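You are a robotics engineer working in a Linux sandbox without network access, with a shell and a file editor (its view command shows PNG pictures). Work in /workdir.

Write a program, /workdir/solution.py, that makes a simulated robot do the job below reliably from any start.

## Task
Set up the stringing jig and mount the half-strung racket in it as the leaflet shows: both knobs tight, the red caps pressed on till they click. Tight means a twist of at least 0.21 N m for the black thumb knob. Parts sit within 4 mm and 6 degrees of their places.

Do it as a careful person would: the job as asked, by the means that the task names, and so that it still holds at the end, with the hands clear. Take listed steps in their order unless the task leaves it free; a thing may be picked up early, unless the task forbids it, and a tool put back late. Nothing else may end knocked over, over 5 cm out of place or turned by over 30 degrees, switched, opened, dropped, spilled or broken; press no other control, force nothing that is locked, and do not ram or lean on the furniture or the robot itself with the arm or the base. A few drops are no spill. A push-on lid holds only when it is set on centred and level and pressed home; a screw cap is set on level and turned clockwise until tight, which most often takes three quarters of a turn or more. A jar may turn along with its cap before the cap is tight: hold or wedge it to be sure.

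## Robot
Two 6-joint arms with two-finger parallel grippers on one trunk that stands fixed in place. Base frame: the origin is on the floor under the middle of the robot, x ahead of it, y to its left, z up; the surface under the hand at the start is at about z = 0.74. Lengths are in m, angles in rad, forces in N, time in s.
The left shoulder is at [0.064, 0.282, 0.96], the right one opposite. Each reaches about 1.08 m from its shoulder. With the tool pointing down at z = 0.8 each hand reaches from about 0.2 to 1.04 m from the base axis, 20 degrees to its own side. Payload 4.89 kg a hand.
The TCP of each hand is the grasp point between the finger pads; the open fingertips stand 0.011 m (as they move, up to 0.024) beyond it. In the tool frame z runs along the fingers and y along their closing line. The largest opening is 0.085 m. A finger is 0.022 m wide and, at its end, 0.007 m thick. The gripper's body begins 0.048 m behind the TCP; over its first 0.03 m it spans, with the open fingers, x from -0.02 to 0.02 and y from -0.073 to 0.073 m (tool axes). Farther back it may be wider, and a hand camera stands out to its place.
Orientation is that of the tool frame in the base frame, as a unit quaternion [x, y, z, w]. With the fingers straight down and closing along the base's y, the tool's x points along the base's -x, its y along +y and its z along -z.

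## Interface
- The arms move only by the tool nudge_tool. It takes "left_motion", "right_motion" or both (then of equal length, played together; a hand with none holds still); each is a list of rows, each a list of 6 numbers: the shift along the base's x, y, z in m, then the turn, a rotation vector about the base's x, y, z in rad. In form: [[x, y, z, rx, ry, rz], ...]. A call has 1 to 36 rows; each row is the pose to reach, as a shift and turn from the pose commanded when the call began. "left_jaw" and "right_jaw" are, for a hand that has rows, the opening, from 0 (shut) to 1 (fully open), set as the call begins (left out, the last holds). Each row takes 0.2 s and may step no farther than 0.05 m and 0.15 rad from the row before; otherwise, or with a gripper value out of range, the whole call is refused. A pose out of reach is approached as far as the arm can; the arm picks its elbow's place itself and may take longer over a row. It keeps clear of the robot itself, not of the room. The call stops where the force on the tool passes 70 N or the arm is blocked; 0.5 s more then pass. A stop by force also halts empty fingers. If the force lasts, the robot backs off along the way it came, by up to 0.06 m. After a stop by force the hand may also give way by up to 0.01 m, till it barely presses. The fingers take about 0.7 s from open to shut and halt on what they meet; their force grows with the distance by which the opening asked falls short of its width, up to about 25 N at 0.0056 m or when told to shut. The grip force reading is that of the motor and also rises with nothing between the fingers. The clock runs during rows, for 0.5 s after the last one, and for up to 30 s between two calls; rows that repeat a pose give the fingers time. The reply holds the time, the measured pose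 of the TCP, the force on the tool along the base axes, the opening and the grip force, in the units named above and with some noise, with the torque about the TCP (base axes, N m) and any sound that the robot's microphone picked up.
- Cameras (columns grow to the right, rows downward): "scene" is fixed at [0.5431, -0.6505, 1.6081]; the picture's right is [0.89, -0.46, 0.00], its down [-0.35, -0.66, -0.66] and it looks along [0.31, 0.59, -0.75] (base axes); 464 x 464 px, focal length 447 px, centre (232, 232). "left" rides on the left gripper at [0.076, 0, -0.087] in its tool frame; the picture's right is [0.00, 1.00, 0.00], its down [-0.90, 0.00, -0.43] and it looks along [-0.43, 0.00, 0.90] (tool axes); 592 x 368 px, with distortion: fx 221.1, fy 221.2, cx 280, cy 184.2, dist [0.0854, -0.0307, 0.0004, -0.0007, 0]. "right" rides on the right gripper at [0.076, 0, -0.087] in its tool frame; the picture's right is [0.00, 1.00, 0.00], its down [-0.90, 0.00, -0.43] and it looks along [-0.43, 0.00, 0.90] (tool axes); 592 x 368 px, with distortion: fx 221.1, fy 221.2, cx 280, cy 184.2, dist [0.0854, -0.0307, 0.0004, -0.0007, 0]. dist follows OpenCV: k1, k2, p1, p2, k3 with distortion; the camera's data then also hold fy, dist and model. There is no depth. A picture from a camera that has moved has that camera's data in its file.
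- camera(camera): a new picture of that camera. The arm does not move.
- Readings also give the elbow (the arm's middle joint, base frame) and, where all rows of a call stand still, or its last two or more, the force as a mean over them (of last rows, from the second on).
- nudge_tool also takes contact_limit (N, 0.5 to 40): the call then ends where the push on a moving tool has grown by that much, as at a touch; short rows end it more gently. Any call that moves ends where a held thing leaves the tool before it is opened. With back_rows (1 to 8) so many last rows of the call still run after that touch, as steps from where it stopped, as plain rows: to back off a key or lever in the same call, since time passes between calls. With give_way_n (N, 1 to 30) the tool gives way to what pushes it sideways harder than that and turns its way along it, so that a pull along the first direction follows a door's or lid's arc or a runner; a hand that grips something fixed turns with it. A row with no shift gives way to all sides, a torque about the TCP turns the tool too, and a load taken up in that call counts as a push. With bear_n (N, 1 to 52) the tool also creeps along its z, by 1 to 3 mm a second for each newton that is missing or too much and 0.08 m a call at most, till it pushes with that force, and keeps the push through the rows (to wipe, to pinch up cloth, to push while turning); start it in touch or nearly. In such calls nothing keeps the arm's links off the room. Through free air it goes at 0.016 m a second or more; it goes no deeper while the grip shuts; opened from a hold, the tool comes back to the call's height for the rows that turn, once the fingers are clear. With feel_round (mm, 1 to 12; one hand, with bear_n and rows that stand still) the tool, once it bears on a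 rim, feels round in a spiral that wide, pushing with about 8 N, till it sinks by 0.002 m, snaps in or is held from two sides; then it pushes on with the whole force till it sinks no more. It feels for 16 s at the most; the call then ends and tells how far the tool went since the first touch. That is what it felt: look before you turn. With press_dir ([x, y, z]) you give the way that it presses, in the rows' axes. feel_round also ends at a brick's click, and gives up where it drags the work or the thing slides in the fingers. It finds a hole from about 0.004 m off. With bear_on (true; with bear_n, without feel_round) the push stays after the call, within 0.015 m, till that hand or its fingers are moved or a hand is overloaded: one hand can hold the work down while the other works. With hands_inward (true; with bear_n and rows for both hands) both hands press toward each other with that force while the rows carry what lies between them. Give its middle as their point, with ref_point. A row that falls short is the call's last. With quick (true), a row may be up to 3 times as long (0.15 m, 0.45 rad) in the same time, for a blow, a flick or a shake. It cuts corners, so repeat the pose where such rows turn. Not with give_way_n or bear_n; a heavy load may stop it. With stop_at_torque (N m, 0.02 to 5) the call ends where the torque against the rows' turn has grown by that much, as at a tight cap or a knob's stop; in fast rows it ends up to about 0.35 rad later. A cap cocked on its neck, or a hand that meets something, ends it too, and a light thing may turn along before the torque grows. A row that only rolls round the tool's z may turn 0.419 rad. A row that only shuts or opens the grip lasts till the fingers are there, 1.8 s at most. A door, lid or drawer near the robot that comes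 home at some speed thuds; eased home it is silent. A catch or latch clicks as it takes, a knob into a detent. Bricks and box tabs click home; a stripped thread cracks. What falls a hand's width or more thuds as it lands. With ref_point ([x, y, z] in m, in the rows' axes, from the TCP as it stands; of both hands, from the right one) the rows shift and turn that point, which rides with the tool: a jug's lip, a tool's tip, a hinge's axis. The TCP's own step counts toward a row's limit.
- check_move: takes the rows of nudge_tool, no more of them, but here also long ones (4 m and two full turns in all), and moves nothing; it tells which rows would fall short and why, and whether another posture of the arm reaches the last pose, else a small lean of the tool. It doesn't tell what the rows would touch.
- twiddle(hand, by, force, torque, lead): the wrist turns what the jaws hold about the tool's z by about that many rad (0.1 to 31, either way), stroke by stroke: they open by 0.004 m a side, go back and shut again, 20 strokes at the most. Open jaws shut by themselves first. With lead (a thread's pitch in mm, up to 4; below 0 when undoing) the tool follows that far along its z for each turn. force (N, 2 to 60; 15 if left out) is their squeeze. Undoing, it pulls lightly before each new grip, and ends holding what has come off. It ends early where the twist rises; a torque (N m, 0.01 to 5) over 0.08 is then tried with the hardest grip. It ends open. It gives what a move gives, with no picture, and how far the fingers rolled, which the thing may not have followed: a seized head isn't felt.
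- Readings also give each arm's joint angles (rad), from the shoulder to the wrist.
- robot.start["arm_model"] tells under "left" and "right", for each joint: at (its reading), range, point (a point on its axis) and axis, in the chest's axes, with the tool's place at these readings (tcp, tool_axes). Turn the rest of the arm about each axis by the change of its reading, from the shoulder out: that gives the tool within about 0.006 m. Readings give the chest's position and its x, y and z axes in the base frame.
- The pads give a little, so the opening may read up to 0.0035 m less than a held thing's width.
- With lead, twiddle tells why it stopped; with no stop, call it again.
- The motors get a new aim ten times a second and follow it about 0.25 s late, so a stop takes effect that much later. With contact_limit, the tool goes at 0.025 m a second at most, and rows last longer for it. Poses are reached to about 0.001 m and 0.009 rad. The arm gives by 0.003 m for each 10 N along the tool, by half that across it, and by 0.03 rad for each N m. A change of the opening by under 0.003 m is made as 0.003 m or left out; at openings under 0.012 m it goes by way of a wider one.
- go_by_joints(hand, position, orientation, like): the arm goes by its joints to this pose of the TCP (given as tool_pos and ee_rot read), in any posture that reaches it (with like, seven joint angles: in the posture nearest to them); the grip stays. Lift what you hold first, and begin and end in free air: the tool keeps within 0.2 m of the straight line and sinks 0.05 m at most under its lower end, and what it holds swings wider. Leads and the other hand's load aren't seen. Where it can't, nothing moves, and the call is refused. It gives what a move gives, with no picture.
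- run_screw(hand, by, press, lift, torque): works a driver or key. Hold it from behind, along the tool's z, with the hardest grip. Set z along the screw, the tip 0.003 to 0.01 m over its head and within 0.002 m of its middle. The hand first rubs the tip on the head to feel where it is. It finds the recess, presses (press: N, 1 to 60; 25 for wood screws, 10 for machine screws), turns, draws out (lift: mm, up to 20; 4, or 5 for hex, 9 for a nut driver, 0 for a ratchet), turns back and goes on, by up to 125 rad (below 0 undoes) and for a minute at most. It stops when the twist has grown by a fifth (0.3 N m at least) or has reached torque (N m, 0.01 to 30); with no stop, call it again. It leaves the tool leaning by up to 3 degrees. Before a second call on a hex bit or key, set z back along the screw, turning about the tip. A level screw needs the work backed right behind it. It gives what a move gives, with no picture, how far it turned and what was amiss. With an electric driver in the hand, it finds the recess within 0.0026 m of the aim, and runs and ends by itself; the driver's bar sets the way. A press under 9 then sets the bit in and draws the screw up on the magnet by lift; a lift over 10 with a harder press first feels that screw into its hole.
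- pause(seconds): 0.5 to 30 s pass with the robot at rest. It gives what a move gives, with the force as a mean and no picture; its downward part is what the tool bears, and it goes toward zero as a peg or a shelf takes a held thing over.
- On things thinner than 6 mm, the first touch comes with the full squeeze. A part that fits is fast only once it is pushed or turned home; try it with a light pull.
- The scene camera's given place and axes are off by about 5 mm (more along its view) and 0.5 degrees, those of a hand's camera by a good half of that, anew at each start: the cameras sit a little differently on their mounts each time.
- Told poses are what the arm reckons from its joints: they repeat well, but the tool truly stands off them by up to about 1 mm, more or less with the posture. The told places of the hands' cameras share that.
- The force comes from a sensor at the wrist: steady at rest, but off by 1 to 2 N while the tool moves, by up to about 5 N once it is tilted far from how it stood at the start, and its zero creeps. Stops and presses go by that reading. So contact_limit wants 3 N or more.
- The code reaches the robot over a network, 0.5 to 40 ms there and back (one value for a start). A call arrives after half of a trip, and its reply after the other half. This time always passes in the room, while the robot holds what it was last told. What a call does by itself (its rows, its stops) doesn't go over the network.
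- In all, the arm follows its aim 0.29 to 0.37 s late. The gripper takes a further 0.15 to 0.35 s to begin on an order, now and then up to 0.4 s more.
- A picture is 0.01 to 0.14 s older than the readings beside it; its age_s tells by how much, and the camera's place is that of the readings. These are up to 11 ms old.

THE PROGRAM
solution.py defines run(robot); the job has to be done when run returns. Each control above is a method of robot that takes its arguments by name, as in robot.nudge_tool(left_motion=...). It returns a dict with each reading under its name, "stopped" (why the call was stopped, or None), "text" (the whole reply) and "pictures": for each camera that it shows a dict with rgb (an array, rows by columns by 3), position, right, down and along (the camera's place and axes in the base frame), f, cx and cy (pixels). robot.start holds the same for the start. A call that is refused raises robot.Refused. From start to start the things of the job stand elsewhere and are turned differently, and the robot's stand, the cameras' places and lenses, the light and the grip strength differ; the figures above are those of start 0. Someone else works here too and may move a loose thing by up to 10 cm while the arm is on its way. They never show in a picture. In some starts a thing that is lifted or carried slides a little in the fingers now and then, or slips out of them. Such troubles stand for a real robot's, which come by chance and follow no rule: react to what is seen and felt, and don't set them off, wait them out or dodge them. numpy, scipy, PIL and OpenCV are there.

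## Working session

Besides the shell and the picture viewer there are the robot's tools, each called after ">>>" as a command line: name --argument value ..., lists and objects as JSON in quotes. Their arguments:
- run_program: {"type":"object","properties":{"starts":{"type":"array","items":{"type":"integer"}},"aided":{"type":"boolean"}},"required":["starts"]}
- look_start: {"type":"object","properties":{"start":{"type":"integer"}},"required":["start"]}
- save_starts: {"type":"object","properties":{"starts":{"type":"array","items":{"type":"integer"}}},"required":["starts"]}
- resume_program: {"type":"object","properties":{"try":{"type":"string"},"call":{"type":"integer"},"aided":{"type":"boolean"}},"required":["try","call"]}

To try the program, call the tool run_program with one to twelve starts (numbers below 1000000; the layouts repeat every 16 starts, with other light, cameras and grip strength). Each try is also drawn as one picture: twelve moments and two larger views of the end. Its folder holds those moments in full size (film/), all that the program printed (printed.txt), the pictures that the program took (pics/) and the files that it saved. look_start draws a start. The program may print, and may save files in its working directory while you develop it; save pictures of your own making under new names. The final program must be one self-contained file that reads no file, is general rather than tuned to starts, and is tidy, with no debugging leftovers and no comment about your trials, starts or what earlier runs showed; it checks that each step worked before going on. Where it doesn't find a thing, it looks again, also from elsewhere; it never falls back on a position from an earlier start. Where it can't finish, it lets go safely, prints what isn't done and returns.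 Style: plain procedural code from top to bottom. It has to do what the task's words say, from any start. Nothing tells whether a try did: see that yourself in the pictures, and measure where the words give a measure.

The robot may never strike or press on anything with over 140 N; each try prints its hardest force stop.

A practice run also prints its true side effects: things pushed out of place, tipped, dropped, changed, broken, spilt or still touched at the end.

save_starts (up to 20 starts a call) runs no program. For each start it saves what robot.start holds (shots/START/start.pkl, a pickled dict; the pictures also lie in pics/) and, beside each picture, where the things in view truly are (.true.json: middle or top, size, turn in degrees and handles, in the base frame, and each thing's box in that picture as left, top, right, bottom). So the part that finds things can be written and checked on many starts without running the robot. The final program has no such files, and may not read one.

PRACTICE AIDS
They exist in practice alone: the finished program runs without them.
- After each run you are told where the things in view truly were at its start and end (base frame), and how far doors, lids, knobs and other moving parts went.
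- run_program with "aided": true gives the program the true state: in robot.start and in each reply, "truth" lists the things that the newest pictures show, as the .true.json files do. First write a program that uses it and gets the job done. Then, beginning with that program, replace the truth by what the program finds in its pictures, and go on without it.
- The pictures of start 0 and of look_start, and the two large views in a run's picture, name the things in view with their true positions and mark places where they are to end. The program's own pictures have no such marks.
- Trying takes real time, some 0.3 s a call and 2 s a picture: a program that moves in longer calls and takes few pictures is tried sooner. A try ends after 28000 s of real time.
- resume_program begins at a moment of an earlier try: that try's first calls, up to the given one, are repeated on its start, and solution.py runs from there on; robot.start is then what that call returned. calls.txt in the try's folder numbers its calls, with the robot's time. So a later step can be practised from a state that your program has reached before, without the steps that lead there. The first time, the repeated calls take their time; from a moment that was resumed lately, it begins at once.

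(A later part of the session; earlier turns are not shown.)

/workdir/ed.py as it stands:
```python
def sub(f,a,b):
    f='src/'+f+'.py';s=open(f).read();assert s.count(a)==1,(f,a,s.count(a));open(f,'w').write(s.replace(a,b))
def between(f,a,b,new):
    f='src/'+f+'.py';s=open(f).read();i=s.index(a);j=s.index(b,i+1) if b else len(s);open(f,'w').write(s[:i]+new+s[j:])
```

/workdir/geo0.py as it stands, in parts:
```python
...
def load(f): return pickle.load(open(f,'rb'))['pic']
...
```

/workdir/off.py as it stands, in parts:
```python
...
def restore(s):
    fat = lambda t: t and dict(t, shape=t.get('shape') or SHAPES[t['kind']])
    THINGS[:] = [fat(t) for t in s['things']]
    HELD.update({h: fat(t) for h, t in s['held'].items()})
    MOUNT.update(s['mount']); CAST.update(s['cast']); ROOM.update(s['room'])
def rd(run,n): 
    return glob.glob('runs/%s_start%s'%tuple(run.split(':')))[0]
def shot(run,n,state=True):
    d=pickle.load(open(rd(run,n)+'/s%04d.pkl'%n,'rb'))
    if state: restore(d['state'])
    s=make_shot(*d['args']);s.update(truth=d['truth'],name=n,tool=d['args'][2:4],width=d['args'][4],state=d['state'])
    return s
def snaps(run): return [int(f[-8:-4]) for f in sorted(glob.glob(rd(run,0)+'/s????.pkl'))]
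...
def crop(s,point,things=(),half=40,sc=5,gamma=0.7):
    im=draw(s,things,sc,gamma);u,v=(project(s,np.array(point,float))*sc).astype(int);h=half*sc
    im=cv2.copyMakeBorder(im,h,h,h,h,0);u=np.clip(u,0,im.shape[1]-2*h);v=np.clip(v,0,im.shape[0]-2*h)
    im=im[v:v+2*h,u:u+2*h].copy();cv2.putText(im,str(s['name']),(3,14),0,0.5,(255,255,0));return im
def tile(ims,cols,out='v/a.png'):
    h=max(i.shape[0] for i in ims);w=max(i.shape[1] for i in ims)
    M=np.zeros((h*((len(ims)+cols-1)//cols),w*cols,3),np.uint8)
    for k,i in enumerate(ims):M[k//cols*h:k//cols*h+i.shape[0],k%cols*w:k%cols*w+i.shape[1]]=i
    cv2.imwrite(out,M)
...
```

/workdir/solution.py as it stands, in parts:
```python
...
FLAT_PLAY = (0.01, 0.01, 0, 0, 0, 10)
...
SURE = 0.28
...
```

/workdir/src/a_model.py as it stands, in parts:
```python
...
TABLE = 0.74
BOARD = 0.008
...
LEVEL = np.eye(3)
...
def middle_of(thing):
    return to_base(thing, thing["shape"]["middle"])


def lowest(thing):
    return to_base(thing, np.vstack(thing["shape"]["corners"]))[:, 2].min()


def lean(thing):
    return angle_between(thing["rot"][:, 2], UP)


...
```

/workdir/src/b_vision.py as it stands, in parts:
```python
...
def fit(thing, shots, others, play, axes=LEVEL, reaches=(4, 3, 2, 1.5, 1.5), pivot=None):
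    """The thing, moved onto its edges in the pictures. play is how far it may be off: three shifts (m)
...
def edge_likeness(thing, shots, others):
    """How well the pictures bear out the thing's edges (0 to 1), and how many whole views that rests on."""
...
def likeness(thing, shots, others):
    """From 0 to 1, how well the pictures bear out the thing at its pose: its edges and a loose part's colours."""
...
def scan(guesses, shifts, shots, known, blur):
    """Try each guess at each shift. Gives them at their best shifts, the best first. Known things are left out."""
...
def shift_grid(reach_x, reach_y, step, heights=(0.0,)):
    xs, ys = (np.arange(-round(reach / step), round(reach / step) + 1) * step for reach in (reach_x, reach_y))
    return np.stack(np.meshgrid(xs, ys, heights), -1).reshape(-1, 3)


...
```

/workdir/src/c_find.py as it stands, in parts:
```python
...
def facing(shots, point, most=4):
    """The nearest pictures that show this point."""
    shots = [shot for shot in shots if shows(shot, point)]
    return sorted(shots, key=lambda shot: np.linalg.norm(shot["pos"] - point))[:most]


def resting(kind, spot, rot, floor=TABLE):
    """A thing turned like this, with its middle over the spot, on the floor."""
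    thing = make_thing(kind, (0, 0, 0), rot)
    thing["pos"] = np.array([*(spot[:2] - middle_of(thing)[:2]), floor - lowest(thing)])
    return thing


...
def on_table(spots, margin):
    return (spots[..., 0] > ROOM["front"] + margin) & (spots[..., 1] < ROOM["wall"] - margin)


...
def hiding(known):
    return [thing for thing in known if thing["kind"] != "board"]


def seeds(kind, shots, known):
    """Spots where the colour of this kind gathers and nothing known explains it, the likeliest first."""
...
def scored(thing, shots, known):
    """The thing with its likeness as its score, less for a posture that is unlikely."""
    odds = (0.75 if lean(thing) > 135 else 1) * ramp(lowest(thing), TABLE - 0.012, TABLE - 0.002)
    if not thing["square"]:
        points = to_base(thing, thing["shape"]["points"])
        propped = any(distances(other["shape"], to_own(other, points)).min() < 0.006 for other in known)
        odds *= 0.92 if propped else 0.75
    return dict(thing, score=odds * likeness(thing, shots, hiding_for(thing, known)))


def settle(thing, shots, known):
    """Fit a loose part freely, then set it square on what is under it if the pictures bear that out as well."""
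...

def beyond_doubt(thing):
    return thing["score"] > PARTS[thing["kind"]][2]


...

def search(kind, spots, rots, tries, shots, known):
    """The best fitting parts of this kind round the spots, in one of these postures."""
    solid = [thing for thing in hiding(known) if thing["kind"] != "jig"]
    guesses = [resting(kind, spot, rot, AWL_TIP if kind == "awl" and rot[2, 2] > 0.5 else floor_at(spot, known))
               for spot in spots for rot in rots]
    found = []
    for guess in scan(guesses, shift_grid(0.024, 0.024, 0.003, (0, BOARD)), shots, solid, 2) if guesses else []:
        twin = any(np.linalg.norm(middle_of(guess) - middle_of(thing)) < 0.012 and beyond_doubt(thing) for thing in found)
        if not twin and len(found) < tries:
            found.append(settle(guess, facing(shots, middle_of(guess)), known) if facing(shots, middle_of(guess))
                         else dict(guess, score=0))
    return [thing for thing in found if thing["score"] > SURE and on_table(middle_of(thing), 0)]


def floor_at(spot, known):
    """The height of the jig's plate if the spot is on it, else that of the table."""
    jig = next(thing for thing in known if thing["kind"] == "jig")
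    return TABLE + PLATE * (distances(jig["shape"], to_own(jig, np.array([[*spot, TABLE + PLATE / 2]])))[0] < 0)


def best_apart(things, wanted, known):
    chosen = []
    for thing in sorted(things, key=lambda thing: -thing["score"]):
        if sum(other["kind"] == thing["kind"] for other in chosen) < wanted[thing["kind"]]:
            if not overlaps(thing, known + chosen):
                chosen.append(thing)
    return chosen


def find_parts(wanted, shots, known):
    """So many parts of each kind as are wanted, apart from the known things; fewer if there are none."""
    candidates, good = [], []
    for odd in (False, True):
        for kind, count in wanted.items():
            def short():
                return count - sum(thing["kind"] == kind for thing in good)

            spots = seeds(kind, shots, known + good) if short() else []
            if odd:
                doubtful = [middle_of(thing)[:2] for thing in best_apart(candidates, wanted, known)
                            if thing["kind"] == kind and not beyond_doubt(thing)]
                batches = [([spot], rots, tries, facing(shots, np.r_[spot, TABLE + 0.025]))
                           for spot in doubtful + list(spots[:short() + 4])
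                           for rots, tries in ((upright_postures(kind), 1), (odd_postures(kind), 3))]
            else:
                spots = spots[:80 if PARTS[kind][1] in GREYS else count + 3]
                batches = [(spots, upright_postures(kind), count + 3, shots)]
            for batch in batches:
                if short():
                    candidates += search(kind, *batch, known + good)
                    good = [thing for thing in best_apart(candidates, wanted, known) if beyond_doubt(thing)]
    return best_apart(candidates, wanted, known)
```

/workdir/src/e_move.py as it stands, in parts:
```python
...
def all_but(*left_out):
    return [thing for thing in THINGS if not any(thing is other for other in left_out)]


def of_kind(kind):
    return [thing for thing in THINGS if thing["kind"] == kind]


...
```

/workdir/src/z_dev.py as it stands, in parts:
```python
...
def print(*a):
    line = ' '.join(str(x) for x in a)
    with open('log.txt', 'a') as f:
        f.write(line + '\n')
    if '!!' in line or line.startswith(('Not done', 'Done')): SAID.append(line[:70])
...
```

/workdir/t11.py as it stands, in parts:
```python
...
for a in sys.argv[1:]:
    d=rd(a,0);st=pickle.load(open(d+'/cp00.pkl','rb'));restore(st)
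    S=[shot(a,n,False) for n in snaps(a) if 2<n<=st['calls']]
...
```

```bash
cd /workdir && cat > t10.py <<'E'
from off import *
a='009:21';st=pickle.load(open(rd(a,0)+'/cp00.pkl','rb'))
S=[shot(a,n,False) for n in snaps(a) if 2<n<=st['calls']];restore(st)
t=min(of_kind('disc'),key=lambda t:t['score']);K=all_but(t);pt=np.array([1.073,0.548,0.746]);F=facing(S,pt)
u=resting('disc',pt,LEVEL);u=fit(u,F,hiding(K),FLAT_PLAY);v=settle(u,F,K)
for x in(t,u,v): print(middle_of(x),lean(x),edge_likeness(x,F,hiding(K)),likeness(x,F,hiding(K)),x.get('score'))
print(seeds('disc',S,K)[:8])
tile([crop(s,pt,[x],half=25,sc=6) for x in(t,u) for s in F],len(F))
E
python t10.py
```

```text
[1.0683 0.5439 0.746 ] 180.0 (np.float64(0.6394830397210527), 3.0) 0.4644079124937891 0.34721915963921657
[1.0705 0.5453 0.746 ] 0.0 (np.float64(0.6553076154584405), 3.0) 0.4800513373092375 None
[1.0705 0.5453 0.746 ] 0.0 (np.float64(0.6535225650344664), 3.0) 0.47844367195906756 0.47844367195906756
[[ 1.06   0.54 ]
 [ 0.8    0.408]
 [ 0.788  0.372]
 [ 0.776 -0.468]
 [ 1.008 -0.04 ]
 [ 0.616 -0.292]
 [ 0.696 -0.136]
 [ 1.124  0.408]]
```

View /workdir/v/a.png

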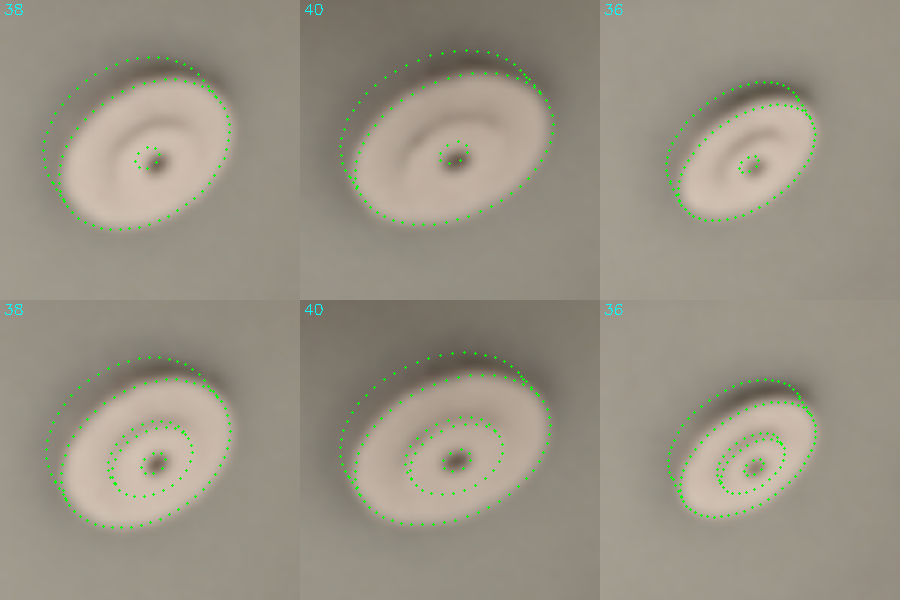

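```bash
cd /workdir && python - <<'E'
from ed import *
between('c_find','def search(','def floor_at','''def search(kind, spots, rots, tries, shots, known):
    """The best fitting parts of this kind round the spots, in one of these postures, each tried on two floors."""
    guesses = [resting(kind, spot, rot, AWL_TIP if kind == "awl" and rot[2, 2] > 0.5 else floor_at(spot, known))
               for spot in spots for rot in rots]
    solid, found = [thing for thing in hiding(known) if thing["kind"] != "jig"], []
    for guess in scan(guesses, shift_grid(0.024, 0.024, 0.003, (0, BOARD)), shots, solid, 2)[:3 * tries]:
        middle, views = middle_of(guess), facing(shots, middle_of(guess))
        twin = any(np.linalg.norm(middle - middle_of(thing)) < 0.012 and beyond_doubt(thing) for thing in found)
        if views and not twin and len(found) < tries:
            found.append(settle(guess, views, known))
            if not beyond_doubt(found[-1]) and found[-1]["score"] > 0.15:
                sight = middle - np.mean([shot["pos"] for shot in views], axis=0)
                step = BOARD * (1 if lowest(guess) < TABLE + BOARD / 2 else -1) * sight / sight[2]
                found[-1] = max(found[-1], settle(dict(guess, pos=guess["pos"] + step), views, known), key=score_of)
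    return [thing for thing in found if thing["score"] > SURE and on_table(middle_of(thing), 0)]


''')
sub('c_find','''def beyond_doubt(thing):''','''def score_of(thing):
    return thing["score"]


def beyond_doubt(thing):''')
sub('c_find','sorted(things, key=lambda thing: -thing["score"])','sorted(things, key=score_of, reverse=True)')
sub('c_find','(0.75 if lean(thing) > 135 else 1)','(0.7 if lean(thing) > 135 else 1)')
sub('c_find','''                if short():
                    candidates''','''                if short() and len(batch[0]):
                    candidates''')
E
(timeout 570 python t11.py 009:21 010:22 010:23 010:27 > v/d1.txt 2>&1 & timeout 570 python t11.py 010:30 009:19 > v/d2.txt 2>&1; wait; cat v/d1.txt v/d2.txt); awk '/^STEP 9 /,/^STEP 10 /' runs/009_start17/printed.txt | grep -v miss | cut -c1-200
```

```text
009:21 51s  cap s75 l1 | BAD disc s48q l0 e4 t0
010:22 73s  shaft rest s67q l87 | disc s40 l14
010:23 81s  shaft rest s67q l87 | knob s45q l90
010:27 73s  clamp s42 l15
010:30 185s  knob s59q l90 | cap s56q l0 | side post s52q l90 | BAD disc s49 l18 e1 t23 | end post s47q l0 | end post s43q l0 | clamp s40q l0 | clamp s39q l0 | side post s39q l0 | BAD side post s36q l0 e3 t0 | side post s34q l0
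009:19 58s  spool s75 l1
STEP 9 ('racket', 0, 0, 0.076) after call 247, 1210s (moves 860, cam 174)
PICK racket at [0.686  0.1899 0.7498] lean 91 by right tilt 90 cost 0.2 to ('racket', 0, 0, 0.076)
  #248 t542 nudge r n1  -> [0.879  0.0007 0.9038] w0.0406 F[ 0.3 -0.3 -0.2] T[ 0.09  0.05 -0.02] 
  #249 t544 nudge r n10 {'right_jaw': 1.0} -> [0.6853 0.1897 0.9124] w0.0846 F[ 0.3 -0.4 -0.3] T[ 0.11  0.04 -0.04] 
  #250 snap right
  #251 t548 nudge r n17 {'right_jaw': 1.0} -> [0.682  0.1573 0.8991] w0.0846 F[-0.4  0.1  0.3] T[ 0.03 -0.04 -0.03] 
  #252 snap right
  #253 t551 nudge r n6 {'right_jaw': 0.182} -> [0.682  0.1606 0.8056] w0.0156 F[ 0.  -0.2  0.4] T[ 0.05  0.01 -0.02] 
  #254 snap right
  #255 t552 nudge r n2  -> [0.6823 0.1613 0.8065] w0.0156 F[-0.3 -0.3  0.4] T[ 0.06 -0.03 -0.04] 
  #256 t555 nudge r n12 {'contact_limit': 5} -> [0.6809 0.1615 0.7689] w0.0156 F[-0.1  0.   0.6] T[ 0.03 -0.02 -0.03] 
  #257 t557 nudge r n4 {'right_jaw': 0.0} -> [0.6808 0.1615 0.769 ] w0.0070 F[-0.3  0.2  1. ] T[ 0.03  0.   -0.05] 
 picked score 0.69 err [ 0.8  4.  -2.1] tilt 91.3/1
  #258 t559 nudge r n7  -> [0.6809 0.1612 0.8997] w0.0070 F[ 0.1  0.  -1. ] T[ 0.04  0.02 -0.05] 
  #259 t562 nudge r n14  -> [ 0.8582 -0.204   0.9008] w0.0070 F[-0.2 -0.3 -0.9] T[ 0.08 -0.01 -0.03] 
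  #260 snap right
   load moved [-0.   0.9 -2.1] mm [-0.  -0.6 -0.2] deg like 0.64 err [ 0.4  4.3 -1.6] tilt 89.6/0
   jig moved [-0.2 -1. ] mm at [0.8576 0.0348 0.74  ]
  #261 t564 nudge r n5  -> [ 0.8588 -0.2052  0.8685] w0.0070 F[-0.4  0.1 -0.4] T[ 0.02 -0.03 -0.02] 
  #262 snap right
   load moved [ 0.  -0.1 -1.5] mm [ 0.  -0.4  0.1] deg like 0.61 err [ 0.3  4.  -1. ] tilt 89.4/0
   jig moved [ 0.1 -0.2] mm at [0.8577 0.0346 0.74  ]
  #263 t566 nudge r n4  -> [ 0.8576 -0.2047  0.8679] w0.0070 F[ 0.1  0.  -0.4] T[0.04 0.01 0.  ] 
  #264 t568 nudge r n8 {'contact_limit': 4} -> [ 0.8574 -0.2047  0.8588] w0.0070 F[-0.1 -0.2 -0.1] T[ 0.09  0.   -0.02] 
  #265 t571 nudge r n10 {'contact_limit': 7} -> [ 0.8578 -0.2046  0.8337] w0.0070 F[-0.3  0.1  2.3] T[ 0.28 -0.02 -0.03] 
left to go [-0.0005  0.0003 -0.0021]
  #266 t573 nudge r n4 {'right_jaw': 0.2} -> [ 0.8578 -0.2044  0.8331] w0.0168 F[-0.1 -0.3  0.4] T[ 0.08 -0.01 -0.02] 
  #267 t575 nudge r n6  -> [ 0.8581 -0.2045  0.8987] w0.0168 F[-0.3 -0.3  0. ] T[ 0.1  -0.03 -0.03] 
  #268 snap right
seen 0.6540872098850941 [-0.0005 -0.002   0.0002] 89.99478815796985
 placed
STEP 10 ('disc', 0.0, -0.111, 0.081) after call 268, 1273s (moves 910, cam 185)
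```

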